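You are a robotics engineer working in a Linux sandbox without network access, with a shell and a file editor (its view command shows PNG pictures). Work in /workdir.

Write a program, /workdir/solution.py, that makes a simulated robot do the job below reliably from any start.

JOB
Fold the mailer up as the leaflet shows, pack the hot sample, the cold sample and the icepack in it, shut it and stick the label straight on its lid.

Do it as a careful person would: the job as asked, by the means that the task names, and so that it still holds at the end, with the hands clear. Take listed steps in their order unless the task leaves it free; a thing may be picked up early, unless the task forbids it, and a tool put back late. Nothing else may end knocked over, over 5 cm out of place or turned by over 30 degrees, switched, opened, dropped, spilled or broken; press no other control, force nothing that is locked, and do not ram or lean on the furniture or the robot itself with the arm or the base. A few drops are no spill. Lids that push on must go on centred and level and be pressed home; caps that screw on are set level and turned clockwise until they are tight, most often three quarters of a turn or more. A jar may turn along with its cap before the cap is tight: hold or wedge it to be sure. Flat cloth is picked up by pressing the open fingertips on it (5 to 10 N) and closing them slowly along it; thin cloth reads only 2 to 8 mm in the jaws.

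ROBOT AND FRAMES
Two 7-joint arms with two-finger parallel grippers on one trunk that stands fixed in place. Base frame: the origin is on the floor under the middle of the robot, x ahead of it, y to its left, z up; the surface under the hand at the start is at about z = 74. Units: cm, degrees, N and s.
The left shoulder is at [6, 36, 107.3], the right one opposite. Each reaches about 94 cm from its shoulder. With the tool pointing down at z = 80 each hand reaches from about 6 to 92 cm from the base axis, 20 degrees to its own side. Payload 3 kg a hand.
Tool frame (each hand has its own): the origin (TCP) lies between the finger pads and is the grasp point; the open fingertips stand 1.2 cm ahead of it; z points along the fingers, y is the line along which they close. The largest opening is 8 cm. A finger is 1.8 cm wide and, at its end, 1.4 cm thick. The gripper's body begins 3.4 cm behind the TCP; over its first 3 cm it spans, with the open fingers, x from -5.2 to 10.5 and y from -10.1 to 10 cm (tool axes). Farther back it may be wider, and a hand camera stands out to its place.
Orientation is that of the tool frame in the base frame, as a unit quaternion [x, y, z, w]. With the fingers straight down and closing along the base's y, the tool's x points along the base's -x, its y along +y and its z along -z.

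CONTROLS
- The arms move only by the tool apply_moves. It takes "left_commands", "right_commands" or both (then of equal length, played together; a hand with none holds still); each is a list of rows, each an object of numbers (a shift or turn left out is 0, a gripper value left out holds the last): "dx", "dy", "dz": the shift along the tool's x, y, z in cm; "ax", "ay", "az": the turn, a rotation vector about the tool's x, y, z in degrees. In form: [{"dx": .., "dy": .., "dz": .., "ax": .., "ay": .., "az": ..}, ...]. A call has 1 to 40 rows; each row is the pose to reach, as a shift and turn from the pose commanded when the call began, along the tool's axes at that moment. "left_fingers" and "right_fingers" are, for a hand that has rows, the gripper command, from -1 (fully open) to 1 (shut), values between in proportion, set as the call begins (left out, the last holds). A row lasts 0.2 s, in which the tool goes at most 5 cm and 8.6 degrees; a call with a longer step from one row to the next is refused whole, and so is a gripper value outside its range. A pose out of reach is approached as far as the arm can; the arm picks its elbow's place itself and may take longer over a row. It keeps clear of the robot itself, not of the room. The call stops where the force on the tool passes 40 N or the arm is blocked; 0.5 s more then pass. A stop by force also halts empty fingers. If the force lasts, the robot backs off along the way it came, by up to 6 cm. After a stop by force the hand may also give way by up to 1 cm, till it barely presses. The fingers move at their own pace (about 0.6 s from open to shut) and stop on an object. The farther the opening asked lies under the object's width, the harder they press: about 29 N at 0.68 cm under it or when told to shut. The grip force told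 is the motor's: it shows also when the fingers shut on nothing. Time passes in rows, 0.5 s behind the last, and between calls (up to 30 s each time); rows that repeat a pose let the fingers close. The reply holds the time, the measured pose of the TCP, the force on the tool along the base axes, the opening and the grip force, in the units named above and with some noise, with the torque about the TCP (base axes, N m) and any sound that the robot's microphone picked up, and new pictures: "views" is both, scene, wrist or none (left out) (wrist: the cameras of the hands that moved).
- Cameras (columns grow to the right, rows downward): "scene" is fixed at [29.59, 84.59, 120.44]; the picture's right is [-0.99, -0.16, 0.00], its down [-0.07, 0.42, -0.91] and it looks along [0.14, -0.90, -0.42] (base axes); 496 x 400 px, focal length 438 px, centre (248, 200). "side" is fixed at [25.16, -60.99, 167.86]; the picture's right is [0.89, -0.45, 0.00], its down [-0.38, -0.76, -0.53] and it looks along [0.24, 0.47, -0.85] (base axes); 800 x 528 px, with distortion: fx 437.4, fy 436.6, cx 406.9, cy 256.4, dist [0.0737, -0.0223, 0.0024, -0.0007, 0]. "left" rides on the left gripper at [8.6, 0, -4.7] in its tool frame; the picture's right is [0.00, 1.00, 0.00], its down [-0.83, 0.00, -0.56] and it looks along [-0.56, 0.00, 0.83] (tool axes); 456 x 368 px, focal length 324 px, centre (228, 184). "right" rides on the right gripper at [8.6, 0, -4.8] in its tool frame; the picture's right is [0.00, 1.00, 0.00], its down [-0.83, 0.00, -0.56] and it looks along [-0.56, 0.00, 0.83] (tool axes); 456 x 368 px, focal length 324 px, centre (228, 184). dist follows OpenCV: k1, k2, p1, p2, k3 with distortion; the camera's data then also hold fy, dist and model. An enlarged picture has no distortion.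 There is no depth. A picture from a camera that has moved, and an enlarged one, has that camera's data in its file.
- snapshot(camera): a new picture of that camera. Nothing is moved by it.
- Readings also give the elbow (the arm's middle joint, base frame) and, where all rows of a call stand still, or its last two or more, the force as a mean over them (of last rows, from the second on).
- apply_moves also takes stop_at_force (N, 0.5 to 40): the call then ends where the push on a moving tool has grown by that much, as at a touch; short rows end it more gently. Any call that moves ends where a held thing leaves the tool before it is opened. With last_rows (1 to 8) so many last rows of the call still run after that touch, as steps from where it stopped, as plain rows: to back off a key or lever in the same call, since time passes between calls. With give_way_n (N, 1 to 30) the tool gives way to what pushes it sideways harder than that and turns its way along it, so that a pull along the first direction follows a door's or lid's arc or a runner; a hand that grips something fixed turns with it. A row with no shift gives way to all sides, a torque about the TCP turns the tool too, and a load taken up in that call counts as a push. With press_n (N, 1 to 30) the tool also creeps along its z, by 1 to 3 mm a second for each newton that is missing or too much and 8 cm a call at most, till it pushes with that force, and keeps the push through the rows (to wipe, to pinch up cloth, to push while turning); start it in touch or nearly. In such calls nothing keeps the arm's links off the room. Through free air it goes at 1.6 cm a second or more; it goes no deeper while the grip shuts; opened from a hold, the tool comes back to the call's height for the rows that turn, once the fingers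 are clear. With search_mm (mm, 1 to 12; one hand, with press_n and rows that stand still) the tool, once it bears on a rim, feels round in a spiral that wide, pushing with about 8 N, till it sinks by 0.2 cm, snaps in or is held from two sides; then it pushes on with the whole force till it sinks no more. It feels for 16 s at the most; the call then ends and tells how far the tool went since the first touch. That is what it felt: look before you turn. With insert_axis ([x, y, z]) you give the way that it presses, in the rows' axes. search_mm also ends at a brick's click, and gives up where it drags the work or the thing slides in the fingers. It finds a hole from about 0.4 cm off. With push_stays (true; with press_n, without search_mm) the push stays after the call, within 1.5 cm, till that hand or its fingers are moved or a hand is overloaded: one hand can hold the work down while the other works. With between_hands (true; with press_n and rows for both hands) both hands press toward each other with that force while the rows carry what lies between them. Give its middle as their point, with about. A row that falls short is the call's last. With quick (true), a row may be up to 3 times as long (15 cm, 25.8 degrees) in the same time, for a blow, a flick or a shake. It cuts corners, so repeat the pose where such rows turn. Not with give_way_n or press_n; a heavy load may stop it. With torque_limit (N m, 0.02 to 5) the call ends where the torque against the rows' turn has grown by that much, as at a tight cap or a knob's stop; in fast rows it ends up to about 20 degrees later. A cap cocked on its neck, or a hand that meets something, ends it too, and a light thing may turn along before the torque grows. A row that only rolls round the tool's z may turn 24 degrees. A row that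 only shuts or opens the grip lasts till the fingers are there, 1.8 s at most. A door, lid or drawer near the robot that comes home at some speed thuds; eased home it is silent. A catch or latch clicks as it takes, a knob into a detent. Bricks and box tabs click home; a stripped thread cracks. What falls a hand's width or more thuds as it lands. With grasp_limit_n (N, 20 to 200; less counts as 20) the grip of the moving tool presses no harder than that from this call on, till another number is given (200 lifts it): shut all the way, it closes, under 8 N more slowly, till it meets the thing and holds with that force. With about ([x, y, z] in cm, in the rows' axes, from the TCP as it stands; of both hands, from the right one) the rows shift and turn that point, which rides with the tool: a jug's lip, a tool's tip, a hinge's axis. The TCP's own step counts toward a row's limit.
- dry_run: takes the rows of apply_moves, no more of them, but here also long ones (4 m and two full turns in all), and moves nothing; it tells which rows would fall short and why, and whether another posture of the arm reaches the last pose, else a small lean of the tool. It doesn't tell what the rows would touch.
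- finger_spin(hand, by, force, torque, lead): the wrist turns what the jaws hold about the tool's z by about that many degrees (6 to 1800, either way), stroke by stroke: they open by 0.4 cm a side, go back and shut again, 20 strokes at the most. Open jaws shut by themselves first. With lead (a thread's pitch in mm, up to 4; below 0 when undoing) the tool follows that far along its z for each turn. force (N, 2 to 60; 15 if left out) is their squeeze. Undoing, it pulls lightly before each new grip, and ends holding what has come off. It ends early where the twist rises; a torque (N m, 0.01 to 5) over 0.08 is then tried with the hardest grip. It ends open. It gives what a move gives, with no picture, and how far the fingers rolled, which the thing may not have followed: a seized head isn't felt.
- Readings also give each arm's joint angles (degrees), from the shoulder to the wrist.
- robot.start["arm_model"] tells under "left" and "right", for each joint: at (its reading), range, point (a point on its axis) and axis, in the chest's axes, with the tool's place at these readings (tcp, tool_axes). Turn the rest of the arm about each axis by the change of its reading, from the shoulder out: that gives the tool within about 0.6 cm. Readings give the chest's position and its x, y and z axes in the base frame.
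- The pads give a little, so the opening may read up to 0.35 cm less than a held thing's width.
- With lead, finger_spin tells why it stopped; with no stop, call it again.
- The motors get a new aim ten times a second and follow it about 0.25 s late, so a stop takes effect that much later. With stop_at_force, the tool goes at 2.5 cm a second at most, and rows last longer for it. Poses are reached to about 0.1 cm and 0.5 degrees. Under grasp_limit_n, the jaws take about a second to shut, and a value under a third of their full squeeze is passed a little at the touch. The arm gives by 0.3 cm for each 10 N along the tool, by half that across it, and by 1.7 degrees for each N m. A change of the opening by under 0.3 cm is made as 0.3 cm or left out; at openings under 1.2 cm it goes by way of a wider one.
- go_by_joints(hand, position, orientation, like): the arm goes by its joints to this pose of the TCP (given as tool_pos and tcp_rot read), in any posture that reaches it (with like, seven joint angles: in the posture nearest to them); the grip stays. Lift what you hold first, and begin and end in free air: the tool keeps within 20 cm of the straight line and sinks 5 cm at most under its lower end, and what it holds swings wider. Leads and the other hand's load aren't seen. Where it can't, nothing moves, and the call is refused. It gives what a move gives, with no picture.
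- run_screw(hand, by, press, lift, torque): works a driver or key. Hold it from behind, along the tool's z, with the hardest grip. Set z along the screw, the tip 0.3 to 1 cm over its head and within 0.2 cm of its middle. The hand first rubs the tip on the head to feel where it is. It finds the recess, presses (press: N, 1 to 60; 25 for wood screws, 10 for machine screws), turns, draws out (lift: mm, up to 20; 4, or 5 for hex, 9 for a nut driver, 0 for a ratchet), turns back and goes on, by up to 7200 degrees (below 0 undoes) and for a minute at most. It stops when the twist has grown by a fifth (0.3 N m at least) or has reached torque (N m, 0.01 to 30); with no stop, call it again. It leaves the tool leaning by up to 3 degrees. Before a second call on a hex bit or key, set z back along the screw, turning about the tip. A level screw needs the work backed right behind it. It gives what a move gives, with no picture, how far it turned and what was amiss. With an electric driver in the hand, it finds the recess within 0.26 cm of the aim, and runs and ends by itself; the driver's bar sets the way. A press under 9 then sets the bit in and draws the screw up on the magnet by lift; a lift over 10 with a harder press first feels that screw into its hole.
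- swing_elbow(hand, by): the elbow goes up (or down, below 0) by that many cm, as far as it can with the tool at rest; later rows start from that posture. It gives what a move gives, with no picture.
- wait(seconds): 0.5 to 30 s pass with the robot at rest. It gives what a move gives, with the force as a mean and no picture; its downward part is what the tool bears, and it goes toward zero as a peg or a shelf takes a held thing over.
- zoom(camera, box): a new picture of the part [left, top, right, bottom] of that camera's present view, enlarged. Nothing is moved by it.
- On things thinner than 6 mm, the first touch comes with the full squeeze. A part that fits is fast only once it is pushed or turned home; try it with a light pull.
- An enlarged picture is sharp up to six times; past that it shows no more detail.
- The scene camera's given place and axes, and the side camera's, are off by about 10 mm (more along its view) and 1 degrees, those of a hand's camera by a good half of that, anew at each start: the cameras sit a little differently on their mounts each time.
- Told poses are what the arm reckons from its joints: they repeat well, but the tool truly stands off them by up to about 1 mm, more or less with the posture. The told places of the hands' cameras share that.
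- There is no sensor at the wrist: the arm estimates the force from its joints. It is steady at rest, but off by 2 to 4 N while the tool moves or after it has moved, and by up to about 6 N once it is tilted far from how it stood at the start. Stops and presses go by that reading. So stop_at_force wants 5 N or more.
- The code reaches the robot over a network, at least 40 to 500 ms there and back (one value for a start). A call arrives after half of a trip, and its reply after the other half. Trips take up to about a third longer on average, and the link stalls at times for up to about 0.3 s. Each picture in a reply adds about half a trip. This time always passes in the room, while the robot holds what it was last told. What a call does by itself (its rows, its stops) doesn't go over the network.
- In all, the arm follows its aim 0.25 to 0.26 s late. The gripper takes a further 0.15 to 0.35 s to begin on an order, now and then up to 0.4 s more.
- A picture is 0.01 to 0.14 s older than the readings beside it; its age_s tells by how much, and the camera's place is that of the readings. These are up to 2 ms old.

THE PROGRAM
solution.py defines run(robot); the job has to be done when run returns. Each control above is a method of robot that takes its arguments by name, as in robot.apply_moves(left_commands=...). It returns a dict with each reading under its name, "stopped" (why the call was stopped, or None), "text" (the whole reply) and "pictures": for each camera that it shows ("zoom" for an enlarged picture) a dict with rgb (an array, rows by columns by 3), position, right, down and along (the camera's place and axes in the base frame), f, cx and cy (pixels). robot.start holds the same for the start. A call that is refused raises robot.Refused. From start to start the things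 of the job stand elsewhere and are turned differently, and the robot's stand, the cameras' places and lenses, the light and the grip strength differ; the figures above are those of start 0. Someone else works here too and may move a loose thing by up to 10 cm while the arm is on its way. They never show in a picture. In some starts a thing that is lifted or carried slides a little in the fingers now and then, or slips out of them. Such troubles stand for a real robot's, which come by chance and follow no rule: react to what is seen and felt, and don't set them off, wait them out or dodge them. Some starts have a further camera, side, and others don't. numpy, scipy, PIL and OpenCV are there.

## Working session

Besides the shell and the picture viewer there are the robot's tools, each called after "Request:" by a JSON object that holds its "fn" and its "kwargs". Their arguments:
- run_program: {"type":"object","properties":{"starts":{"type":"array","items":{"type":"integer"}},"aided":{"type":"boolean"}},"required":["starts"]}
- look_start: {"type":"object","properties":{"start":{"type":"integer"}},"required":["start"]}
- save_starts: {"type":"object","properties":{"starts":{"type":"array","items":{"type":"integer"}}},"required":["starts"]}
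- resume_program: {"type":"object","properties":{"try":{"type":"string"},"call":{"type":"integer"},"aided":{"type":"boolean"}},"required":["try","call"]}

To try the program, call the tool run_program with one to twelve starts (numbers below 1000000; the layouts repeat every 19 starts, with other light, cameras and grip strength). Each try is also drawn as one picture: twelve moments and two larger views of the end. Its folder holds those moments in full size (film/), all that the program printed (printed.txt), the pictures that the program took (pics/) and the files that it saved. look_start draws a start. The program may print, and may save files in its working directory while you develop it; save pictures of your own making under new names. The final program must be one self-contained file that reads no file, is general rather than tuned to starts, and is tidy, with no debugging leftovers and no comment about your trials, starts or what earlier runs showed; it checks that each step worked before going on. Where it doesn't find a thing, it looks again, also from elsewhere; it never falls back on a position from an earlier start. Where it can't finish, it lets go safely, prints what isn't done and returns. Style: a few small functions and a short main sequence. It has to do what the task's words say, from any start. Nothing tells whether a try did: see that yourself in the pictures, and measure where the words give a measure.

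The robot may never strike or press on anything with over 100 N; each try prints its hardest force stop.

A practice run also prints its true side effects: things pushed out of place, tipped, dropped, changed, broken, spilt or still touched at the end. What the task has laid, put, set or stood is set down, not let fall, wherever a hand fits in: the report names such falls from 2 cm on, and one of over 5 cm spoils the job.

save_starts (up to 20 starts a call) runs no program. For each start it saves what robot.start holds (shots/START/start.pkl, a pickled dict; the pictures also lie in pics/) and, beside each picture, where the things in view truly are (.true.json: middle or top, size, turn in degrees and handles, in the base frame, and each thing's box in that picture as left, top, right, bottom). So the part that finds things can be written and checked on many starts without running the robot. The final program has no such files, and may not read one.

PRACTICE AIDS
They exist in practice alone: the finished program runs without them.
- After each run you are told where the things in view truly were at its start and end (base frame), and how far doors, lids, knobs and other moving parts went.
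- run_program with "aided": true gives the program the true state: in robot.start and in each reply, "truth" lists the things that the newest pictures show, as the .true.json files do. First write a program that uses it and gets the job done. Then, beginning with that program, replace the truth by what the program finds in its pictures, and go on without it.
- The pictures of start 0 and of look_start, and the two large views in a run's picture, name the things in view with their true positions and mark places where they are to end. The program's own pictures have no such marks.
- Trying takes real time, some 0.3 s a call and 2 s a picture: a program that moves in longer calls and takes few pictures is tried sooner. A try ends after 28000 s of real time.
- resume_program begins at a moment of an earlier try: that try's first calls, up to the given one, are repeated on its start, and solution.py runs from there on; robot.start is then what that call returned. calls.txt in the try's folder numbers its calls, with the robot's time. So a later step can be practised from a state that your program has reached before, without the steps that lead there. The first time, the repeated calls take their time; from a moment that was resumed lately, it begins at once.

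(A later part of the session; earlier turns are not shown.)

Request:
{"fn": "run_program", "kwargs": {"starts": [19,20,21,25,26,27,28,29,30,31,35,37], "aided": true}}

```text
start 19: the program ran to its end; ended at 503 s after 283 calls; force stops 0; side effects: none; picture: runs/111_start19/film.png
truly, at the start (base frame, cm): mailer middle [39.8, -4.2, 74.1], turned -117.0 degrees; hot sample middle [46.4, 27.9, 75.2], turned 55.0 degrees; mailer inside top [40.1, -4.4, 74.3], turned -117.0 degrees; cold sample middle [40.0, 31.9, 75.2], turned 58.0 degrees; icepack middle [33.7, 35.8, 75.2], turned 61.0 degrees; label middle [46.8, -46.4, 81.5], turned -66.0 degrees; mailer right lid wing middle [50.4, -22.7, 74.1], turned to 0.0 degrees (shut 90.0, open 0.0); mailer lid middle [55.7, -12.4, 74.1], turned to -0.0 degrees (shut 90.0, open 0.0); mailer tuck flap middle [63.2, -16.4, 74.1], turned to -0.0 degrees (shut 90.0, open 0.0); mailer left inner wall middle [49.2, 13.9, 74.1], turned to 0.0 degrees (shut 90.0, open 0.0); mailer right back ear middle [41.9, -19.5, 74.1], turned to 0.0 degrees (shut 90.0, open 0.0); mailer back wall middle [47.8, -8.4, 74.1], turned to -0.0 degrees (shut 90.0, open 0.0); sample tray middle [40.0, 31.9, 74.4], turned 58.0 degrees; mailer left wall top middle [47.6, 10.9, 74.1], turned to 0.0 degrees (shut 90.0, open 0.0); mailer left lid wing middle [61.1, -2.2, 74.1], turned to 0.0 degrees (shut 90.0, open 0.0); mailer right outer wall middle [33.5, -16.2, 74.1], turned to -0.0 degrees (shut 90.0, open 0.0)
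truly, at the end (base frame, cm): label middle [46.1, -1.1, 80.4], turned -91.0 degrees; mailer right wall top middle [46.2, -9.4, 80.5], turned to 84.4 degrees (shut 90.0, open 0.0); mailer left wall top middle [46.3, 10.6, 80.5], turned to 83.0 degrees (shut 90.0, open 0.0); mailer right outer wall middle [46.2, -9.7, 77.3], turned to 89.6 degrees (shut 90.0, open 0.0); mailer left outer wall middle [46.3, 11.0, 77.3], turned to 89.6 degrees (shut 90.0, open 0.0); mailer right lid wing middle [46.3, -8.0, 77.9], turned to 103.1 degrees (shut 90.0, open 0.0); mailer right inner wall middle [46.2, -9.0, 77.4], turned to 94.9 degrees (shut 90.0, open 0.0); mailer left lid wing middle [46.4, 9.4, 77.9], turned to 101.2 degrees (shut 90.0, open 0.0); mailer left inner wall middle [46.3, 10.3, 77.4], turned to 96.3 degrees (shut 90.0, open 0.0); sample tray middle [40.5, 32.2, 74.4], turned 61.0 degrees; mailer lid middle [46.3, 0.6, 80.2], turned to 91.5 degrees (shut 90.0, open 0.0); mailer front wall middle [40.3, 0.6, 77.3], turned to 89.3 degrees (shut 90.0, open 0.0); mailer tuck flap middle [40.6, 0.6, 77.2], turned to 88.1 degrees (shut 90.0, open 0.0); label feeder middle [49.8, -45.0, 77.7], turned -66.0 degrees; mailer back wall middle [52.1, 0.6, 77.3], turned to 90.8 degrees (shut 90.0, open 0.0)
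truly, parts that move: mailer right lid wing turns from 90 (shut) to 0 (open) degrees: 0 at the start, -1.1 to 172 on the way, 103.1 at the end; mailer lid turns from 90 (shut) to 0 (open) degrees: -0 at the start, -39.8 to 91.5 on the way, 91.5 at the end; mailer tuck flap turns from 90 (shut) to 0 (open) degrees: -0 at the start, -0 to 118.8 on the way, 88.1 at the end; mailer left inner wall turns from 90 (shut) to 0 (open) degrees: 0 at the start, 0 to 109.6 on the way, 96.3 at the end; mailer right back ear turns from 90 (shut) to 0 (open) degrees: 0 at the start, 0 to 155.5 on the way, 89.5 at the end; mailer back wall turns from 90 (shut) to 0 (open) degrees: -0 at the start, -0 to 138.3 on the way, 90.8 at the end; mailer left wall top turns from 90 (shut) to 0 (open) degrees: 0 at the start, 0 to 99.3 on the way, 83 at the end; mailer left lid wing turns from 90 (shut) to 0 (open) degrees: 0 at the start, -1 to 172 on the way, 101.2 at the end

start 20: the program ran to its end; ended at 553 s after 288 calls; force stops 0; side effects: none; picture: runs/111_start20/film.png
truly, at the start (base frame, cm): mailer middle [55.2, 0.8, 74.1], turned -144.0 degrees; hot sample middle [47.3, 24.8, 75.2], turned -53.0 degrees; mailer inside top [55.5, 0.5, 74.3], turned -144.0 degrees; cold sample middle [53.1, 29.5, 75.2], turned -50.0 degrees; icepack middle [58.8, 34.3, 75.2], turned -47.0 degrees; label middle [56.6, -38.3, 81.5], turned -110.0 degrees; mailer tuck flap middle [70.7, -20.7, 74.1], turned to -0.0 degrees (shut 90.0, open 0.0); mailer right lid wing middle [56.4, -20.5, 74.1], turned to 0.0 degrees (shut 90.0, open 0.0); mailer lid middle [65.7, -13.7, 74.1], turned to -0.0 degrees (shut 90.0, open 0.0); label feeder middle [59.8, -39.4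, 77.7], turned -110.0 degrees; mailer back wall middle [60.5, -6.5, 74.1], turned to -0.0 degrees (shut 90.0, open 0.0); mailer right back ear middle [50.2, -13.8, 74.1], turned to 0.0 degrees (shut 90.0, open 0.0); mailer left lid wing middle [75.1, -7.1, 74.1], turned to 0.0 degrees (shut 90.0, open 0.0); sample tray middle [53.1, 29.5, 74.4], turned -50.0 degrees; mailer left back ear middle [70.7, 1.0, 74.1], turned to 0.0 degrees (shut 90.0, open 0.0); mailer right outer wall middle [44.3, -7.1, 74.1], turned to -0.0 degrees (shut 90.0, open 0.0)
truly, at the end (base frame, cm): mailer middle [46.8, -2.0, 74.1], turned -91.0 degrees; label middle [46.7, -4.0, 80.4], turned -91.0 degrees; mailer left wall top middle [46.9, 8.0, 80.5], turned to 82.5 degrees (shut 90.0, open 0.0); mailer right wall top middle [46.6, -12.0, 80.5], turned to 83.6 degrees (shut 90.0, open 0.0); mailer left outer wall middle [47.0, 8.4, 77.3], turned to 89.6 degrees (shut 90.0, open 0.0); mailer left lid wing middle [47.0, 6.7, 77.9], turned to 101.5 degrees (shut 90.0, open 0.0); mailer right outer wall middle [46.6, -12.3, 77.3], turned to 89.6 degrees (shut 90.0, open 0.0); mailer left inner wall middle [46.9, 7.6, 77.4], turned to 96.8 degrees (shut 90.0, open 0.0); mailer right lid wing middle [46.7, -10.7, 77.9], turned to 103.2 degrees (shut 90.0, open 0.0); mailer right inner wall middle [46.6, -11.6, 77.4], turned to 95.7 degrees (shut 90.0, open 0.0); sample tray middle [50.7, 31.0, 74.4], turned -62.0 degrees; mailer lid middle [46.8, -2.0, 80.2], turned to 91.3 degrees (shut 90.0, open 0.0); label feeder middle [59.8, -39.4, 77.7], turned -110.0 degrees; mailer front wall middle [40.8, -1.9, 77.3], turned to 89.3 degrees (shut 90.0, open 0.0); mailer tuck flap middle [41.1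, -1.9, 77.2], turned to 88.3 degrees (shut 90.0, open 0.0); mailer back wall middle [52.6, -2.1, 77.3], turned to 91.0 degrees (shut 90.0, open 0.0)
truly, parts that move: mailer tuck flap turns from 90 (shut) to 0 (open) degrees: -0 at the start, -0.2 to 118.3 on the way, 88.3 at the end; mailer right lid wing turns from 90 (shut) to 0 (open) degrees: 0 at the start, -0.7 to 172 on the way, 103.2 at the end; mailer lid turns from 90 (shut) to 0 (open) degrees: -0 at the start, -40 to 91.4 on the way, 91.3 at the end; mailer back wall turns from 90 (shut) to 0 (open) degrees: -0 at the start, -0 to 138.1 on the way, 91 at the end; mailer right back ear turns from 90 (shut) to 0 (open) degrees: 0 at the start, 0 to 147 on the way, 89.5 at the end; mailer left lid wing turns from 90 (shut) to 0 (open) degrees: 0 at the start, -1.4 to 172 on the way, 101.5 at the end; mailer left back ear turns from 90 (shut) to 0 (open) degrees: 0 at the start, 0 to 162.4 on the way, 89.5 at the end; mailer right outer wall turns from 90 (shut) to 0 (open) degrees: -0 at the start, -0.8 to 90.4 on the way, 89.6 at the end

start 21: the program ran to its end; ended at 655 s after 285 calls; force stops 0; side effects: none; picture: runs/111_start21/film.png
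truly, at the start (base frame, cm): mailer middle [41.0, -11.1, 74.1], turned -100.0 degrees; hot sample middle [47.9, 28.8, 75.2], turned 68.0 degrees; mailer inside top [41.4, -11.2, 74.3], turned -100.0 degrees; cold sample middle [40.8, 31.2, 75.2], turned 71.0 degrees; icepack middle [33.7, 33.6, 75.2], turned 74.0 degrees; label middle [47.0, -46.6, 81.5], turned -74.0 degrees; mailer tuck flap middle [67.0, -16.0, 74.1], turned to -0.0 degrees (shut 90.0, open 0.0); mailer lid middle [58.7, -14.4, 74.1], turned to -0.0 degrees (shut 90.0, open 0.0); sample tray middle [40.8, 31.2, 74.4], turned 71.0 degrees; mailer right lid wing middle [56.6, -25.8, 74.1], turned to 0.0 degrees (shut 90.0, open 0.0); sample box leaflet middle [81.5, -5.0, 87.3], turned -94.0 degrees; mailer back wall middle [49.9, -12.8, 74.1], turned to -0.0 degrees (shut 90.0, open 0.0); mailer left lid wing middle [60.8, -3.1, 74.1], turned to 0.0 degrees (shut 90.0, open 0.0); mailer left inner wall middle [44.7, 8.9, 74.1], turned to 0.0 degrees (shut 90.0, open 0.0); mailer right back ear middle [47.5, -25.2, 74.1], turned to 0.0 degrees (shut 90.0, open 0.0); mailer left wall top middle [44.1, 5.6, 74.1], turned to 0.0 degrees (shut 90.0, open 0.0)
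truly, at the end (base frame, cm): label middle [46.9, -1.9, 80.4], turned -91.0 degrees; mailer left wall top middle [46.3, 10.3, 80.5], turned to 82.8 degrees (shut 90.0, open 0.0); mailer right wall top middle [46.1, -9.7, 80.5], turned to 83.3 degrees (shut 90.0, open 0.0); mailer left outer wall middle [46.3, 10.6, 77.3], turned to 89.6 degrees (shut 90.0, open 0.0); mailer right outer wall middle [46.1, -10.1, 77.3], turned to 89.6 degrees (shut 90.0, open 0.0); mailer left lid wing middle [46.4, 9.0, 77.9], turned to 102.4 degrees (shut 90.0, open 0.0); mailer left inner wall middle [46.3, 9.9, 77.4], turned to 96.5 degrees (shut 90.0, open 0.0); mailer right lid wing middle [46.2, -8.4, 77.9], turned to 103.1 degrees (shut 90.0, open 0.0); mailer right inner wall middle [46.1, -9.4, 77.4], turned to 96.0 degrees (shut 90.0, open 0.0); sample tray middle [40.8, 31.2, 74.4], turned 71.0 degrees; mailer lid middle [46.3, 0.3, 80.2], turned to 91.5 degrees (shut 90.0, open 0.0); mailer front wall middle [40.3, 0.4, 77.3], turned to 89.3 degrees (shut 90.0, open 0.0); mailer tuck flap middle [40.6, 0.4, 77.2], turned to 88.1 degrees (shut 90.0, open 0.0); label feeder middle [50.1, -45.7, 77.7], turned -74.0 degrees; mailer back wall middle [52.1, 0.2, 77.3], turned to 90.8 degrees (shut 90.0, open 0.0)
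truly, parts that move: mailer tuck flap turns from 90 (shut) to 0 (open) degrees: -0 at the start, -0.2 to 118.5 on the way, 88.1 at the end; mailer lid turns from 90 (shut) to 0 (open) degrees: -0 at the start, -40 to 91.5 on the way, 91.5 at the end; mailer right lid wing turns from 90 (shut) to 0 (open) degrees: 0 at the start, -1.4 to 172 on the way, 103.1 at the end; mailer back wall turns from 90 (shut) to 0 (open) degrees: -0 at the start, -0 to 138.3 on the way, 90.8 at the end; mailer left lid wing turns from 90 (shut) to 0 (open) degrees: 0 at the start, -1.3 to 172 on the way, 102.4 at the end; mailer left inner wall turns from 90 (shut) to 0 (open) degrees: 0 at the start, 0 to 109.8 on the way, 96.5 at the end; mailer right back ear turns from 90 (shut) to 0 (open) degrees: 0 at the start, 0 to 154.8 on the way, 89.5 at the end; mailer left wall top turns from 90 (shut) to 0 (open) degrees: 0 at the start, 0 to 99.4 on the way, 82.8 at the end

start 25: the program ran to its end; ended at 463 s after 287 calls; force stops 0; side effects: none; picture: runs/111_start25/film.png
truly, at the start (base frame, cm): mailer middle [49.0, -3.7, 74.1], turned -80.0 degrees; hot sample middle [56.5, 39.3, 75.2], turned 96.0 degrees; mailer inside top [49.4, -3.6, 74.3], turned -80.0 degrees; cold sample middle [49.1, 38.2, 75.2], turned 99.0 degrees; icepack middle [41.7, 37.1, 75.2], turned 102.0 degrees; label middle [63.1, -39.0, 81.5], turned -88.0 degrees; mailer left inner wall middle [45.5, 16.4, 74.1], turned to 0.0 degrees (shut 90.0, open 0.0); mailer right back ear middle [59.9, -14.6, 74.1], turned to 0.0 degrees (shut 90.0, open 0.0); sample tray middle [49.1, 38.2, 74.4], turned 99.0 degrees; mailer right outer wall middle [51.3, -17.0, 74.1],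 turned to -0.0 degrees (shut 90.0, open 0.0); mailer right wall top middle [51.9, -20.4, 74.1], turned to 0.0 degrees (shut 90.0, open 0.0); mailer left wall top middle [46.1, 13.0, 74.1], turned to 0.0 degrees (shut 90.0, open 0.0); mailer right inner wall middle [52.5, -23.8, 74.1], turned to 0.0 degrees (shut 90.0, open 0.0); mailer right lid wing middle [68.7, -12.0, 74.1], turned to 0.0 degrees (shut 90.0, open 0.0); mailer left outer wall middle [46.7, 9.6, 74.1], turned to -0.0 degrees (shut 90.0, open 0.0); mailer back wall middle [57.9, -2.2, 74.1], turned to -0.0 degrees (shut 90.0, open 0.0)
truly, at the end (base frame, cm): label middle [47.1, -1.6, 80.4], turned -91.0 degrees; mailer right wall top middle [46.9, -9.9, 80.5], turned to 82.3 degrees (shut 90.0, open 0.0); mailer left wall top middle [47.0, 10.2, 80.5], turned to 81.8 degrees (shut 90.0, open 0.0); mailer right outer wall middle [46.9, -10.2, 77.3], turned to 89.6 degrees (shut 90.0, open 0.0); mailer left outer wall middle [47.0, 10.5, 77.3], turned to 89.6 degrees (shut 90.0, open 0.0); mailer right lid wing middle [47.0, -8.5, 77.9], turned to 103.1 degrees (shut 90.0, open 0.0); mailer right inner wall middle [46.9, -9.5, 77.4], turned to 97.0 degrees (shut 90.0, open 0.0); mailer left lid wing middle [47.1, 8.9, 77.9], turned to 100.9 degrees (shut 90.0, open 0.0); mailer left inner wall middle [47.0, 9.8, 77.4], turned to 97.5 degrees (shut 90.0, open 0.0); mailer lid middle [47.0, 0.2, 80.2], turned to 91.4 degrees (shut 90.0, open 0.0); sample tray middle [49.1, 38.2, 74.4], turned 99.0 degrees; mailer front wall middle [41.0, 0.2, 77.3], turned to 89.3 degrees (shut 90.0, open 0.0); mailer tuck flap middle [41.3, 0.2, 77.2], turned to 88.1 degrees (shut 90.0, open 0.0); mailer back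 wall middle [52.8, 0.1, 77.3], turned to 90.9 degrees (shut 90.0, open 0.0); label feeder middle [66.4, -38.8, 77.7], turned -88.0 degrees
truly, parts that move: mailer left inner wall turns from 90 (shut) to 0 (open) degrees: 0 at the start, 0 to 103.3 on the way, 97.5 at the end; mailer right back ear turns from 90 (shut) to 0 (open) degrees: 0 at the start, 0 to 154.7 on the way, 89.5 at the end; mailer right outer wall turns from 90 (shut) to 0 (open) degrees: -0 at the start, -1.1 to 90.4 on the way, 89.6 at the end; mailer right wall top turns from 90 (shut) to 0 (open) degrees: 0 at the start, 0 to 99.3 on the way, 82.3 at the end; mailer left wall top turns from 90 (shut) to 0 (open) degrees: 0 at the start, 0 to 98.9 on the way, 81.8 at the end; mailer right inner wall turns from 90 (shut) to 0 (open) degrees: 0 at the start, 0 to 105.4 on the way, 97 at the end; mailer right lid wing turns from 90 (shut) to 0 (open) degrees: 0 at the start, -0.6 to 172 on the way, 103.1 at the end; mailer left outer wall turns from 90 (shut) to 0 (open) degrees: -0 at the start, -3.4 to 90.4 on the way, 89.6 at the end

start 26: the program ran to its end; ended at 73 s after 47 calls; force stops 0; side effects: none; picture: runs/111_start26/film.png
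truly, at the start (base frame, cm): mailer middle [51.4, -0.5, 74.1], turned -23.0 degrees; hot sample middle [43.2, 47.7, 75.2], turned -141.0 degrees; mailer inside top [51.6, -0.2, 74.3], turned -23.0 degrees; cold sample middle [48.2, 42.1, 75.2], turned -138.0 degrees; icepack middle [53.2, 36.5, 75.2], turned -135.0 degrees; label middle [57.3, -32.7, 81.5], turned -103.0 degrees; sample tray middle [48.2, 42.1, 74.4], turned -138.0 degrees; mailer tuck flap middle [61.7, 23.9, 74.1], turned to -0.0 degrees (shut 90.0, open 0.0); mailer left lid wing middle [47.8, 20.5, 74.1], turned to 0.0 degrees (shut 90.0, open 0.0); mailer left front ear middle [36.4, -3.9, 74.1], turned to -0.0 degrees (shut 90.0, open 0.0); mailer lid middle [58.4, 16.0, 74.1], turned to -0.0 degrees (shut 90.0, open 0.0); mailer front wall middle [48.0, -8.9, 74.1], turned to 0.0 degrees (shut 90.0, open 0.0); mailer left outer wall middle [39.0, 4.7, 74.1], turned to -0.0 degrees (shut 90.0, open 0.0); mailer left wall top middle [35.8, 6.0, 74.1], turned to 0.0 degrees (shut 90.0, open 0.0); mailer left inner wall middle [32.6, 7.4, 74.1], turned to 0.0 degrees (shut 90.0, open 0.0); mailer left back ear middle [43.3, 12.6, 74.1], turned to 0.0 degrees (shut 90.0, open 0.0)
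truly, at the end (base frame, cm): mailer middle [51.4, -0.5, 74.1], turned -23.0 degrees; hot sample middle [43.2, 47.7, 75.2], turned -141.0 degrees; mailer inside top [51.6, -0.2, 74.3], turned -23.0 degrees; cold sample middle [48.2, 42.1, 75.2], turned -138.0 degrees; icepack middle [53.2, 36.5, 75.2], turned -135.0 degrees; label middle [57.3, -32.7, 81.5], turned -103.0 degrees; mailer left back ear middle [43.3, 12.6, 74.1], turned to 0.0 degrees (shut 90.0, open 0.0); mailer right back ear middle [66.5, 2.8, 74.1], turned to 0.0 degrees (shut 90.0, open 0.0); mailer right lid wing middle [69.1, 11.6, 74.1], turned to 0.0 degrees (shut 90.0, open 0.0); mailer left lid wing middle [47.8, 20.5, 74.1], turned to 0.0 degrees (shut 90.0, open 0.0); sample box leaflet middle [87.1, 1.8, 87.3], turned -89.0 degrees; mailer left outer wall middle [39.0, 4.7, 74.1], turned to -0.0 degrees (shut 90.0, open 0.0); mailer left wall top middle [35.8, 6.0, 74.1], turned to 0.0 degrees (shut 90.0, open 0.0); mailer right outer wall middle [63.9, -5.8, 74.1], turned to -0.0 degrees (shut 90.0, open 0.0); mailer right wall top middle [67.1, -7.1, 74.1], turned to 0.0 degrees (shut 90.0, open 0.0); mailer left inner wall middle [32.6, 7.4, 74.1], turned to 0.0 degrees (shut 90.0, open 0.0)
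truly, parts that move: mailer tuck flap turns from 90 (shut) to 0 (open) degrees: -0 at the start, -0 to -0 on the way, -0 at the end; mailer left lid wing turns from 90 (shut) to 0 (open) degrees: 0 at the start, 0 to 0 on the way, 0 at the end; mailer left front ear turns from 90 (shut) to 0 (open) degrees: -0 at the start, -0 to -0 on the way, -0 at the end; mailer lid turns from 90 (shut) to 0 (open) degrees: -0 at the start, -0 to -0 on the way, -0 at the end; mailer front wall turns from 90 (shut) to 0 (open) degrees: 0 at the start, 0 to 0 on the way, 0 at the end; mailer left outer wall turns from 90 (shut) to 0 (open) degrees: -0 at the start, -0 to -0 on the way, -0 at the end; mailer left wall top turns from 90 (shut) to 0 (open) degrees: 0 at the start, 0 to 0 on the way, 0 at the end; mailer left inner wall turns from 90 (shut) to 0 (open) degrees: 0 at the start, 0 to 0 on the way, 0 at the end
missed fold up the front and back walls the mailer has been moved
missed fold up the front and back walls the mailer has been moved
missed fold up the front and back walls the mailer has been moved
missed fold up the front and back walls the mailer has been moved
FAILED fold up the front and back walls Missed('the mailer has been moved')

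start 27: the program ran to its end; ended at 579 s after 284 calls; force stops 1, the hardest at 40 N; side effects: none; picture: runs/111_start27/film.png
truly, at the start (base frame, cm): mailer middle [41.1, 2.6, 74.1], turned -116.0 degrees; hot sample middle [59.9, 36.3, 75.2], turned 69.0 degrees; mailer inside top [41.5, 2.4, 74.3], turned -116.0 degrees; cold sample middle [52.8, 38.7, 75.2], turned 72.0 degrees; icepack middle [45.7, 41.1, 75.2], turned 75.0 degrees; label middle [53.0, -35.6, 81.5], turned -83.0 degrees; mailer tuck flap middle [65.0, -8.9, 74.1], turned to -0.0 degrees (shut 90.0, open 0.0); mailer lid middle [57.3, -5.2, 74.1], turned to -0.0 degrees (shut 90.0, open 0.0); sample tray middle [52.8, 38.7, 74.4], turned 72.0 degrees; mailer right lid wing middle [52.4, -15.6, 74.1], turned to 0.0 degrees (shut 90.0, open 0.0); sample box leaflet middle [83.8, 0.4, 87.3], turned -94.0 degrees; mailer left lid wing middle [62.4, 5.2, 74.1], turned to 0.0 degrees (shut 90.0, open 0.0); mailer back wall middle [49.3, -1.3, 74.1], turned to -0.0 degrees (shut 90.0, open 0.0); mailer right back ear middle [43.7, -12.6, 74.1], turned to 0.0 degrees (shut 90.0, open 0.0); label feeder middle [56.2, -35.2, 77.7], turned -83.0 degrees; mailer left back ear middle [54.7, 10.1, 74.1], turned to 0.0 degrees (shut 90.0, open 0.0)
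truly, at the end (base frame, cm): label middle [46.1, -1.3, 80.4], turned -90.0 degrees; mailer right wall top middle [46.1, -9.5, 80.5], turned to 83.4 degrees (shut 90.0, open 0.0); mailer left wall top middle [46.3, 10.5, 80.5], turned to 83.0 degrees (shut 90.0, open 0.0); mailer right outer wall middle [46.1, -9.8, 77.3], turned to 89.6 degrees (shut 90.0, open 0.0); mailer left outer wall middle [46.3, 10.9, 77.3], turned to 89.6 degrees (shut 90.0, open 0.0); mailer right lid wing middle [46.2, -8.2, 77.9], turned to 103.1 degrees (shut 90.0, open 0.0); mailer right inner wall middle [46.1, -9.1, 77.4], turned to 95.9 degrees (shut 90.0, open 0.0); mailer left lid wing middle [46.3, 9.2, 77.9], turned to 101.7 degrees (shut 90.0, open 0.0); mailer left inner wall middle [46.3, 10.1, 77.4], turned to 96.3 degrees (shut 90.0, open 0.0); label feeder middle [56.2, -35.2, 77.7], turned -82.0 degrees; mailer lid middle [46.2, 0.5, 80.2], turned to 91.4 degrees (shut 90.0, open 0.0); sample tray middle [52.8, 38.7, 74.4], turned 72.0 degrees; mailer front wall middle [40.2, 0.6, 77.3], turned to 89.3 degrees (shut 90.0, open 0.0); mailer tuck flap middle [40.5, 0.6, 77.2], turned to 88.2 degrees (shut 90.0, open 0.0); mailer back wall middle [52.0, 0.4, 77.3], turned to 90.9 degrees (shut 90.0, open 0.0)
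truly, parts that move: mailer tuck flap turns from 90 (shut) to 0 (open) degrees: -0 at the start, -0.2 to 118.5 on the way, 88.2 at the end; mailer lid turns from 90 (shut) to 0 (open) degrees: -0 at the start, -39.8 to 91.5 on the way, 91.4 at the end; mailer right lid wing turns from 90 (shut) to 0 (open) degrees: 0 at the start, -1.1 to 172 on the way, 103.1 at the end; mailer left lid wing turns from 90 (shut) to 0 (open) degrees: 0 at the start, -1 to 172 on the way, 101.7 at the end; mailer back wall turns from 90 (shut) to 0 (open) degrees: -0 at the start, -0 to 138.4 on the way, 90.9 at the end; mailer right back ear turns from 90 (shut) to 0 (open) degrees: 0 at the start, 0 to 156 on the way, 89.5 at the end; mailer left back ear turns from 90 (shut) to 0 (open) degrees: 0 at the start, -0.5 to 159.2 on the way, 89.5 at the end; mailer left wall top turns from 90 (shut) to 0 (open) degrees: 0 at the start, 0 to 99.4 on the way, 83 at the end

start 28: the program ran to its end; ended at 539 s after 284 calls; force stops 1, the hardest at 40 N; side effects: none; picture: runs/111_start28/film.png
truly, at the start (base frame, cm): mailer middle [40.4, 1.6, 74.1], turned -109.0 degrees; hot sample middle [52.0, 47.3, 75.2], turned -161.0 degrees; mailer inside top [40.7, 1.4, 74.3], turned -109.0 degrees; cold sample middle [54.8, 40.3, 75.2], turned -158.0 degrees; icepack middle [57.5, 33.3, 75.2], turned -155.0 degrees; label middle [48.4, -36.0, 81.5], turned -92.0 degrees; sample box leaflet middle [80.8, -0.2, 87.3], turned -89.0 degrees; mailer tuck flap middle [65.3, -7.3, 74.1], turned to -0.0 degrees (shut 90.0, open 0.0); mailer lid middle [57.3, -4.4, 74.1], turned to -0.0 degrees (shut 90.0, open 0.0); mailer right lid wing middle [53.5, -15.3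, 74.1], turned to 0.0 degrees (shut 90.0, open 0.0); sample tray middle [54.8, 40.3, 74.4], turned -158.0 degrees; mailer left inner wall middle [47.2, 20.8, 74.1], turned to 0.0 degrees (shut 90.0, open 0.0); mailer back wall middle [48.9, -1.5, 74.1], turned to -0.0 degrees (shut 90.0, open 0.0); mailer left lid wing middle [61.2, 6.4, 74.1], turned to 0.0 degrees (shut 90.0, open 0.0); mailer right back ear middle [44.6, -13.3, 74.1], turned to 0.0 degrees (shut 90.0, open 0.0); mailer left wall top middle [46.0, 17.6, 74.1], turned to 0.0 degrees (shut 90.0, open 0.0)
truly, at the end (base frame, cm): label middle [46.4, -1.3, 80.4], turned -89.0 degrees; mailer left wall top middle [45.9, 10.7, 80.5], turned to 87.4 degrees (shut 90.0, open 0.0); mailer right wall top middle [45.9, -9.3, 80.5], turned to 88.8 degrees (shut 90.0, open 0.0); mailer left outer wall middle [45.9, 11.1, 77.3], turned to 89.6 degrees (shut 90.0, open 0.0); mailer left lid wing middle [46.0, 9.4, 77.9], turned to 101.5 degrees (shut 90.0, open 0.0); mailer right outer wall middle [45.9, -9.7, 77.3], turned to 89.6 degrees (shut 90.0, open 0.0); mailer left inner wall middle [45.9, 10.3, 77.4], turned to 91.9 degrees (shut 90.0, open 0.0); mailer right lid wing middle [46.0, -8.0, 77.9], turned to 103.1 degrees (shut 90.0, open 0.0); mailer right inner wall middle [45.9, -8.9, 77.4], turned to 90.5 degrees (shut 90.0, open 0.0); label feeder middle [51.6, -36.1, 77.7], turned -92.0 degrees; mailer lid middle [46.0, 0.7, 80.2], turned to 91.5 degrees (shut 90.0, open 0.0); mailer front wall middle [40.0, 0.7, 77.3], turned to 89.3 degrees (shut 90.0, open 0.0); mailer tuck flap middle [40.3, 0.7, 77.2], turned to 88.1 degrees (shut 90.0, open 0.0); mailer back wall middle [51.8, 0.7, 77.3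], turned to 90.8 degrees (shut 90.0, open 0.0); sample tray middle [54.8, 40.3, 74.4], turned -158.0 degrees
truly, parts that move: mailer tuck flap turns from 90 (shut) to 0 (open) degrees: -0 at the start, -0.6 to 118.7 on the way, 88.1 at the end; mailer lid turns from 90 (shut) to 0 (open) degrees: -0 at the start, -40.6 to 91.5 on the way, 91.5 at the end; mailer right lid wing turns from 90 (shut) to 0 (open) degrees: 0 at the start, -0.9 to 172 on the way, 103.1 at the end; mailer left inner wall turns from 90 (shut) to 0 (open) degrees: 0 at the start, 0 to 103.6 on the way, 91.9 at the end; mailer back wall turns from 90 (shut) to 0 (open) degrees: -0 at the start, -0 to 138.4 on the way, 90.8 at the end; mailer left lid wing turns from 90 (shut) to 0 (open) degrees: 0 at the start, -1.2 to 172 on the way, 101.5 at the end; mailer right back ear turns from 90 (shut) to 0 (open) degrees: 0 at the start, 0 to 154.1 on the way, 89.5 at the end; mailer left wall top turns from 90 (shut) to 0 (open) degrees: 0 at the start, 0 to 99.3 on the way, 87.4 at the end

start 29: the program ran to its end; ended at 650 s after 308 calls; force stops 0; side effects: none; picture: runs/111_start29/film.png
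truly, at the start (base frame, cm): mailer middle [45.0, 6.6, 74.1], turned -126.0 degrees; hot sample middle [41.6, 49.1, 75.2], turned -145.0 degrees; mailer inside top [45.3, 6.4, 74.3], turned -126.0 degrees; cold sample middle [46.3, 43.2, 75.2], turned -142.0 degrees; icepack middle [50.9, 37.3, 75.2], turned -139.0 degrees; label middle [54.8, -34.1, 81.5], turned -98.0 degrees; mailer left lid wing middle [66.4, 5.3, 74.1], turned to 0.0 degrees (shut 90.0, open 0.0); mailer lid middle [59.5, -3.9, 74.1], turned to -0.0 degrees (shut 90.0, open 0.0); mailer tuck flap middle [66.4, -9.0, 74.1], turned to -0.0 degrees (shut 90.0, open 0.0); sample box leaflet middle [88.3, 6.0, 87.3], turned -91.0 degrees; mailer back wall middle [52.3, 1.3, 74.1], turned to -0.0 degrees (shut 90.0, open 0.0); mailer left back ear middle [59.7, 11.6, 74.1], turned to 0.0 degrees (shut 90.0, open 0.0); sample tray middle [46.3, 43.2, 74.4], turned -142.0 degrees; mailer right lid wing middle [52.8, -13.3, 74.1], turned to 0.0 degrees (shut 90.0, open 0.0); mailer left front ear middle [45.2, 22.1, 74.1], turned to -0.0 degrees (shut 90.0, open 0.0); mailer left outer wall middle [53.0, 17.5, 74.1], turned to -0.0 degrees (shut 90.0, open 0.0)
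truly, at the end (base frame, cm): label middle [45.9, -1.4, 80.4], turned -92.0 degrees; mailer left wall top middle [46.0, 10.5, 80.5], turned to 82.5 degrees (shut 90.0, open 0.0); mailer right wall top middle [45.7, -9.5, 80.5], turned to 82.4 degrees (shut 90.0, open 0.0); mailer left outer wall middle [46.0, 10.9, 77.3], turned to 89.6 degrees (shut 90.0, open 0.0); mailer right outer wall middle [45.7, -9.8, 77.3], turned to 89.6 degrees (shut 90.0, open 0.0); mailer left lid wing middle [46.1, 9.2, 77.9], turned to 102.0 degrees (shut 90.0, open 0.0); mailer left inner wall middle [46.0, 10.1, 77.4], turned to 96.8 degrees (shut 90.0, open 0.0); mailer right lid wing middle [45.8, -8.2, 77.9], turned to 103.1 degrees (shut 90.0, open 0.0); mailer right inner wall middle [45.7, -9.1, 77.4], turned to 96.9 degrees (shut 90.0, open 0.0); label feeder middle [58.0, -34.6, 77.7], turned -98.0 degrees; mailer lid middle [45.9, 0.5, 80.2], turned to 91.3 degrees (shut 90.0, open 0.0); mailer front wall middle [39.9, 0.6, 77.3], turned to 89.3 degrees (shut 90.0, open 0.0); mailer tuck flap middle [40.2, 0.6, 77.2], turned to 88.3 degrees (shut 90.0, open 0.0); mailer back wall middle [51.7, 0.4, 77.3], turned to 91.0 degrees (shut 90.0, open 0.0); sample tray middle [46.3, 43.2, 74.4], turned -142.0 degrees
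truly, parts that move: mailer left lid wing turns from 90 (shut) to 0 (open) degrees: 0 at the start, -1.2 to 172 on the way, 102 at the end; mailer lid turns from 90 (shut) to 0 (open) degrees: -0 at the start, -39.9 to 91.5 on the way, 91.3 at the end; mailer tuck flap turns from 90 (shut) to 0 (open) degrees: -0 at the start, -0.3 to 118.8 on the way, 88.3 at the end; mailer back wall turns from 90 (shut) to 0 (open) degrees: -0 at the start, -0 to 137.9 on the way, 91 at the end; mailer left back ear turns from 90 (shut) to 0 (open) degrees: 0 at the start, -0.1 to 159 on the way, 89.5 at the end; mailer right lid wing turns from 90 (shut) to 0 (open) degrees: 0 at the start, -0.9 to 172 on the way, 103.1 at the end; mailer left front ear turns from 90 (shut) to 0 (open) degrees: -0 at the start, -0 to 166.8 on the way, 89.5 at the end; mailer left outer wall turns from 90 (shut) to 0 (open) degrees: -0 at the start, -3.1 to 90.4 on the way, 89.6 at the end
missed pack the cold sample it slipped from the fingers

start 30: the program ran to its end; ended at 514 s after 286 calls; force stops 0; side effects: none; picture: runs/111_start30/film.png
truly, at the start (base frame, cm): mailer middle [52.8, -8.0, 74.1], turned -93.0 degrees; hot sample middle [55.3, 41.4, 75.2], turned -106.0 degrees; mailer inside top [53.2, -8.0, 74.3], turned -93.0 degrees; cold sample middle [62.6, 39.7, 75.2], turned -103.0 degrees; icepack middle [69.9, 38.1, 75.2], turned -100.0 degrees; label middle [60.5, -36.8, 81.5], turned -110.0 degrees; mailer right back ear middle [61.2, -21.0, 74.1], turned to 0.0 degrees (shut 90.0, open 0.0); mailer right lid wing middle [70.3, -20.3, 74.1], turned to 0.0 degrees (shut 90.0, open 0.0); sample tray middle [62.6, 39.7, 74.4], turned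 -103.0 degrees; mailer right outer wall middle [52.2, -21.5, 74.1], turned to -0.0 degrees (shut 90.0, open 0.0); label feeder middle [63.6, -37.9, 77.7], turned -110.0 degrees; mailer right wall top middle [52.1, -25.0, 74.1], turned to 0.0 degrees (shut 90.0, open 0.0); mailer back wall middle [61.9, -8.4, 74.1], turned to -0.0 degrees (shut 90.0, open 0.0); mailer right inner wall middle [51.9, -28.4, 74.1], turned to 0.0 degrees (shut 90.0, open 0.0); mailer lid middle [70.7, -8.8, 74.1], turned to -0.0 degrees (shut 90.0, open 0.0); mailer left inner wall middle [53.7, 12.4, 74.1], turned to 0.0 degrees (shut 90.0, open 0.0)
truly, at the end (base frame, cm): label middle [46.6, -1.7, 80.4], turned -92.0 degrees; mailer left wall top middle [47.0, 10.2, 80.5], turned to 82.9 degrees (shut 90.0, open 0.0); mailer right wall top middle [46.3, -9.8, 80.5], turned to 83.8 degrees (shut 90.0, open 0.0); mailer left outer wall middle [47.0, 10.6, 77.3], turned to 89.6 degrees (shut 90.0, open 0.0); mailer right outer wall middle [46.3, -10.1, 77.3], turned to 89.6 degrees (shut 90.0, open 0.0); mailer left lid wing middle [47.1, 9.0, 77.9], turned to 101.3 degrees (shut 90.0, open 0.0); mailer right lid wing middle [46.4, -8.4, 77.9], turned to 103.1 degrees (shut 90.0, open 0.0); mailer left inner wall middle [47.0, 9.9, 77.4], turned to 96.4 degrees (shut 90.0, open 0.0); mailer right inner wall middle [46.3, -9.4, 77.4], turned to 95.5 degrees (shut 90.0, open 0.0); mailer lid middle [46.7, 0.2, 80.2], turned to 91.3 degrees (shut 90.0, open 0.0); mailer front wall middle [40.7, 0.4, 77.3], turned to 89.3 degrees (shut 90.0, open 0.0); mailer tuck flap middle [41.0, 0.4, 77.2], turned to 88.2 degrees (shut 90.0, open 0.0); mailer back wall middle [52.5, 0.0, 77.3], turned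 to 91.0 degrees (shut 90.0, open 0.0); label feeder middle [63.6, -37.9, 77.7], turned -110.0 degrees; sample tray middle [62.6, 39.7, 74.4], turned -103.0 degrees
truly, parts that move: mailer right back ear turns from 90 (shut) to 0 (open) degrees: 0 at the start, 0 to 155.8 on the way, 89.5 at the end; mailer right lid wing turns from 90 (shut) to 0 (open) degrees: 0 at the start, -1 to 172 on the way, 103.1 at the end; mailer right outer wall turns from 90 (shut) to 0 (open) degrees: -0 at the start, -1.1 to 90.4 on the way, 89.6 at the end; mailer right wall top turns from 90 (shut) to 0 (open) degrees: 0 at the start, 0 to 99.5 on the way, 83.8 at the end; mailer back wall turns from 90 (shut) to 0 (open) degrees: -0 at the start, -0 to 138 on the way, 91 at the end; mailer right inner wall turns from 90 (shut) to 0 (open) degrees: 0 at the start, 0 to 104.7 on the way, 95.5 at the end; mailer lid turns from 90 (shut) to 0 (open) degrees: -0 at the start, -39.2 to 91.4 on the way, 91.3 at the end; mailer left inner wall turns from 90 (shut) to 0 (open) degrees: 0 at the start, 0 to 103.8 on the way, 96.4 at the end

start 31: the program ran to its end; ended at 528 s after 290 calls; force stops 0; side effects: none; picture: runs/111_start31/film.png
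truly, at the start (base frame, cm): mailer middle [52.4, -16.1, 74.1], turned -83.0 degrees; hot sample middle [49.0, 26.9, 75.2], turned -117.0 degrees; mailer inside top [52.8, -16.0, 74.3], turned -83.0 degrees; cold sample middle [55.9, 23.8, 75.2], turned -114.0 degrees; icepack middle [62.7, 20.6, 75.2], turned -111.0 degrees; label middle [58.8, -52.1, 81.5], turned -65.0 degrees; sample tray middle [55.9, 23.8, 74.4], turned -114.0 degrees; mailer left inner wall middle [50.1, 4.2, 74.1], turned to 0.0 degrees (shut 90.0, open 0.0); mailer left wall top middle [50.5, 0.8, 74.1], turned to 0.0 degrees (shut 90.0, open 0.0); label feeder middle [61.8, -50.7, 77.7], turned -65.0 degrees; mailer right inner wall middle [54.8, -36.4, 74.1], turned to 0.0 degrees (shut 90.0, open 0.0); mailer right wall top middle [54.4, -33.0, 74.1], turned to 0.0 degrees (shut 90.0, open 0.0); mailer left outer wall middle [50.9, -2.7, 74.1], turned to -0.0 degrees (shut 90.0, open 0.0); mailer right outer wall middle [54.0, -29.5, 74.1], turned to -0.0 degrees (shut 90.0, open 0.0); mailer right back ear middle [62.7, -27.6, 74.1], turned to 0.0 degrees (shut 90.0, open 0.0); mailer left back ear middle [59.9, -2.5, 74.1], turned to 0.0 degrees (shut 90.0, open 0.0)
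truly, at the end (base frame, cm): label middle [45.2, -4.2, 80.4], turned -91.0 degrees; mailer left wall top middle [45.6, 7.9, 80.5], turned to 80.9 degrees (shut 90.0, open 0.0); mailer right wall top middle [45.3, -12.2, 80.5], turned to 83.9 degrees (shut 90.0, open 0.0); mailer left outer wall middle [45.6, 8.2, 77.3], turned to 89.6 degrees (shut 90.0, open 0.0); mailer left lid wing middle [45.7, 6.6, 77.9], turned to 101.4 degrees (shut 90.0, open 0.0); mailer left inner wall middle [45.6, 7.5, 77.5], turned to 98.3 degrees (shut 90.0, open 0.0); mailer right outer wall middle [45.3, -12.5, 77.3], turned to 89.6 degrees (shut 90.0, open 0.0); mailer right lid wing middle [45.4, -10.8, 77.9], turned to 103.1 degrees (shut 90.0, open 0.0); mailer right inner wall middle [45.3, -11.8, 77.4], turned to 95.4 degrees (shut 90.0, open 0.0); sample tray middle [55.9, 23.8, 74.4], turned -114.0 degrees; mailer lid middle [45.5, -2.1, 80.2], turned to 91.5 degrees (shut 90.0, open 0.0); mailer front wall middle [39.5, -2.1, 77.3], turned to 89.3 degrees (shut 90.0, open 0.0); mailer tuck flap middle [39.8, -2.1, 77.2], turned to 88.1 degrees (shut 90.0, open 0.0); mailer back wall middle [51.3, -2.2, 77.3], turned to 90.8 degrees (shut 90.0, open 0.0); label feeder middle [61.7, -50.8, 77.7], turned -66.0 degrees
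truly, parts that move: mailer left inner wall turns from 90 (shut) to 0 (open) degrees: 0 at the start, 0 to 114.3 on the way, 98.3 at the end; mailer left wall top turns from 90 (shut) to 0 (open) degrees: 0 at the start, 0 to 99.3 on the way, 80.9 at the end; mailer right inner wall turns from 90 (shut) to 0 (open) degrees: 0 at the start, 0 to 109.1 on the way, 95.4 at the end; mailer right wall top turns from 90 (shut) to 0 (open) degrees: 0 at the start, 0 to 98.2 on the way, 83.9 at the end; mailer left outer wall turns from 90 (shut) to 0 (open) degrees: -0 at the start, -3.6 to 90.5 on the way, 89.6 at the end; mailer right outer wall turns from 90 (shut) to 0 (open) degrees: -0 at the start, -1.1 to 90.4 on the way, 89.6 at the end; mailer right back ear turns from 90 (shut) to 0 (open) degrees: 0 at the start, 0 to 148.6 on the way, 89.5 at the end; mailer left back ear turns from 90 (shut) to 0 (open) degrees: 0 at the start, -0.4 to 164 on the way, 89.5 at the end

start 35: the program ran to its end; ended at 483 s after 290 calls; force stops 0; side effects: none; picture: runs/111_start35/film.png
truly, at the start (base frame, cm): mailer middle [38.5, -7.3, 74.1], turned -88.0 degrees; hot sample middle [56.5, 29.9, 75.2], turned 12.0 degrees; mailer inside top [38.9, -7.3, 74.3], turned -88.0 degrees; cold sample middle [54.6, 37.1, 75.2], turned 15.0 degrees; icepack middle [52.7, 44.4, 75.2], turned 18.0 degrees; label middle [46.2, -41.2, 81.5], turned -115.0 degrees; sample box leaflet middle [80.9, -15.8, 87.3], turned -105.0 degrees; sample tray middle [54.6, 37.1, 74.4], turned 15.0 degrees; mailer tuck flap middle [65.0, -6.6, 74.1], turned to -0.0 degrees (shut 90.0, open 0.0); mailer right lid wing middle [56.8, -18.4, 74.1], turned to 0.0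 degrees (shut 90.0, open 0.0); mailer left inner wall middle [38.0, 13.1, 74.1], turned to 0.0 degrees (shut 90.0, open 0.0); mailer lid middle [56.4, -6.8, 74.1], turned to -0.0 degrees (shut 90.0, open 0.0); mailer left wall top middle [38.1, 9.7, 74.1], turned to 0.0 degrees (shut 90.0, open 0.0); mailer right back ear middle [47.8, -19.7, 74.1], turned to 0.0 degrees (shut 90.0, open 0.0); mailer back wall middle [47.6, -7.1, 74.1], turned to -0.0 degrees (shut 90.0, open 0.0); mailer left outer wall middle [38.1, 6.2, 74.1], turned to -0.0 degrees (shut 90.0, open 0.0)
truly, at the end (base frame, cm): label middle [46.9, -1.8, 80.4], turned -90.0 degrees; mailer left wall top middle [46.1, 10.3, 80.5], turned to 81.7 degrees (shut 90.0, open 0.0); mailer right wall top middle [46.2, -9.7, 80.5], turned to 82.0 degrees (shut 90.0, open 0.0); mailer left outer wall middle [46.1, 10.7, 77.3], turned to 89.6 degrees (shut 90.0, open 0.0); mailer left lid wing middle [46.2, 9.1, 77.9], turned to 101.1 degrees (shut 90.0, open 0.0); mailer left inner wall middle [46.1, 9.9, 77.4], turned to 97.6 degrees (shut 90.0, open 0.0); mailer right outer wall middle [46.2, -10.0, 77.3], turned to 89.6 degrees (shut 90.0, open 0.0); mailer right lid wing middle [46.2, -8.4, 77.9], turned to 103.2 degrees (shut 90.0, open 0.0); mailer right inner wall middle [46.2, -9.3, 77.4], turned to 97.2 degrees (shut 90.0, open 0.0); mailer lid middle [46.2, 0.3, 80.2], turned to 91.3 degrees (shut 90.0, open 0.0); label feeder middle [49.2, -42.6, 77.7], turned -115.0 degrees; sample tray middle [54.6, 37.1, 74.4], turned 15.0 degrees; mailer front wall middle [40.2, 0.3, 77.3], turned to 89.3 degrees (shut 90.0, open 0.0); mailer tuck flap middle [40.5, 0.3, 77.2], turned to 88.3 degrees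 (shut 90.0, open 0.0); mailer back wall middle [52.0, 0.3, 77.3], turned to 91.0 degrees (shut 90.0, open 0.0); sample box leaflet middle [80.9, -15.8, 87.3], turned -105.0 degrees
truly, parts that move: mailer tuck flap turns from 90 (shut) to 0 (open) degrees: -0 at the start, -0.1 to 118.2 on the way, 88.3 at the end; mailer right lid wing turns from 90 (shut) to 0 (open) degrees: 0 at the start, -0.6 to 172 on the way, 103.2 at the end; mailer left inner wall turns from 90 (shut) to 0 (open) degrees: 0 at the start, 0 to 108.7 on the way, 97.6 at the end; mailer lid turns from 90 (shut) to 0 (open) degrees: -0 at the start, -39.4 to 91.3 on the way, 91.3 at the end; mailer left wall top turns from 90 (shut) to 0 (open) degrees: 0 at the start, 0 to 98.8 on the way, 81.7 at the end; mailer right back ear turns from 90 (shut) to 0 (open) degrees: 0 at the start, 0 to 156.3 on the way, 89.5 at the end; mailer back wall turns from 90 (shut) to 0 (open) degrees: -0 at the start, -0 to 138.1 on the way, 91 at the end; mailer left outer wall turns from 90 (shut) to 0 (open) degrees: -0 at the start, -3.3 to 90.4 on the way, 89.6 at the end

start 37: the program ran to its end; ended at 593 s after 342 calls; force stops 1, the hardest at 40 N; side effects: none; picture: runs/111_start37/film.png
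truly, at the start (base frame, cm): mailer middle [53.5, -0.5, 74.1], turned -52.0 degrees; hot sample middle [67.1, 30.3, 75.2], turned 14.0 degrees; mailer inside top [53.8, -0.3, 74.3], turned -52.0 degrees; cold sample middle [64.9, 37.5, 75.2], turned 17.0 degrees; icepack middle [62.8, 44.7, 75.2], turned 20.0 degrees; label middle [63.4, -36.2, 81.5], turned -113.0 degrees; mailer front wall middle [46.3, -6.1, 74.1], turned to 0.0 degrees (shut 90.0, open 0.0); mailer right front ear middle [54.1, -16.0, 74.1], turned to -0.0 degrees (shut 90.0, open 0.0); mailer left front ear middle [38.7, 4.0, 74.1], turned to -0.0 degrees (shut 90.0, open 0.0); mailer right outer wall middle [61.7, -11.2, 74.1], turned to -0.0 degrees (shut 90.0, open 0.0); mailer left outer wall middle [45.2, 10.1, 74.1], turned to -0.0 degrees (shut 90.0, open 0.0); mailer back wall middle [60.7, 5.0, 74.1], turned to -0.0 degrees (shut 90.0, open 0.0); mailer right wall top middle [63.8, -14.0, 74.1], turned to 0.0 degrees (shut 90.0, open 0.0); mailer left wall top middle [43.1, 12.9, 74.1], turned to 0.0 degrees (shut 90.0, open 0.0); mailer right back ear middle [68.2, -5.1, 74.1], turned to 0.0 degrees (shut 90.0, open 0.0); mailer right inner wall middle [65.9, -16.7, 74.1], turned to 0.0 degrees (shut 90.0, open 0.0)
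truly, at the end (base frame, cm): label middle [46.5, -1.4, 80.4], turned -91.0 degrees; mailer left wall top middle [46.5, 10.6, 80.5], turned to 83.2 degrees (shut 90.0, open 0.0); mailer right wall top middle [46.4, -9.4, 80.5], turned to 86.9 degrees (shut 90.0, open 0.0); mailer left outer wall middle [46.5, 10.9, 77.3], turned to 89.6 degrees (shut 90.0, open 0.0); mailer left lid wing middle [46.6, 9.3, 77.9], turned to 101.2 degrees (shut 90.0, open 0.0); mailer left inner wall middle [46.5, 10.2, 77.4], turned to 96.1 degrees (shut 90.0, open 0.0); mailer right outer wall middle [46.4, -9.8, 77.3], turned to 89.6 degrees (shut 90.0, open 0.0); mailer right lid wing middle [46.5, -8.1, 77.9], turned to 103.1 degrees (shut 90.0, open 0.0); mailer right inner wall middle [46.4, -9.1, 77.4], turned to 92.4 degrees (shut 90.0, open 0.0); mailer lid middle [46.5, 0.6, 80.2], turned to 91.5 degrees (shut 90.0, open 0.0); mailer front wall middle [40.5, 0.6, 77.3], turned to 89.3 degrees (shut 90.0, open 0.0); mailer tuck flap middle [40.8, 0.6, 77.2], turned to 88.1 degrees (shut 90.0, open 0.0); mailer back wall middle [52.3, 0.6, 77.3], turned to 90.8 degrees (shut 90.0, open 0.0); label feeder middle [66.5, -37.4, 77.7], turned -113.0 degrees; sample tray middle [64.9, 37.5, 74.4], turned 17.0 degrees
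truly, parts that move: mailer front wall turns from 90 (shut) to 0 (open) degrees: 0 at the start, 0 to 92.3 on the way, 89.3 at the end; mailer right front ear turns from 90 (shut) to 0 (open) degrees: -0 at the start, -0 to 157.3 on the way, 89.5 at the end; mailer left front ear turns from 90 (shut) to 0 (open) degrees: -0 at the start, -0 to 167.7 on the way, 89.5 at the end; mailer right outer wall turns from 90 (shut) to 0 (open) degrees: -0 at the start, -0.7 to 90.4 on the way, 89.6 at the end; mailer left outer wall turns from 90 (shut) to 0 (open) degrees: -0 at the start, -3.9 to 90.4 on the way, 89.6 at the end; mailer back wall turns from 90 (shut) to 0 (open) degrees: -0 at the start, -0 to 138.2 on the way, 90.8 at the end; mailer right wall top turns from 90 (shut) to 0 (open) degrees: 0 at the start, 0 to 98.6 on the way, 86.9 at the end; mailer left wall top turns from 90 (shut) to 0 (open) degrees: 0 at the start, 0 to 99.5 on the way, 83.2 at the end
missed pack the cold sample it slipped from the fingers
missed pack the icepack it slipped from the fingers
missed pack the icepack the icepack lies too close to the box
missed pack the icepack it slipped from the fingers
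```

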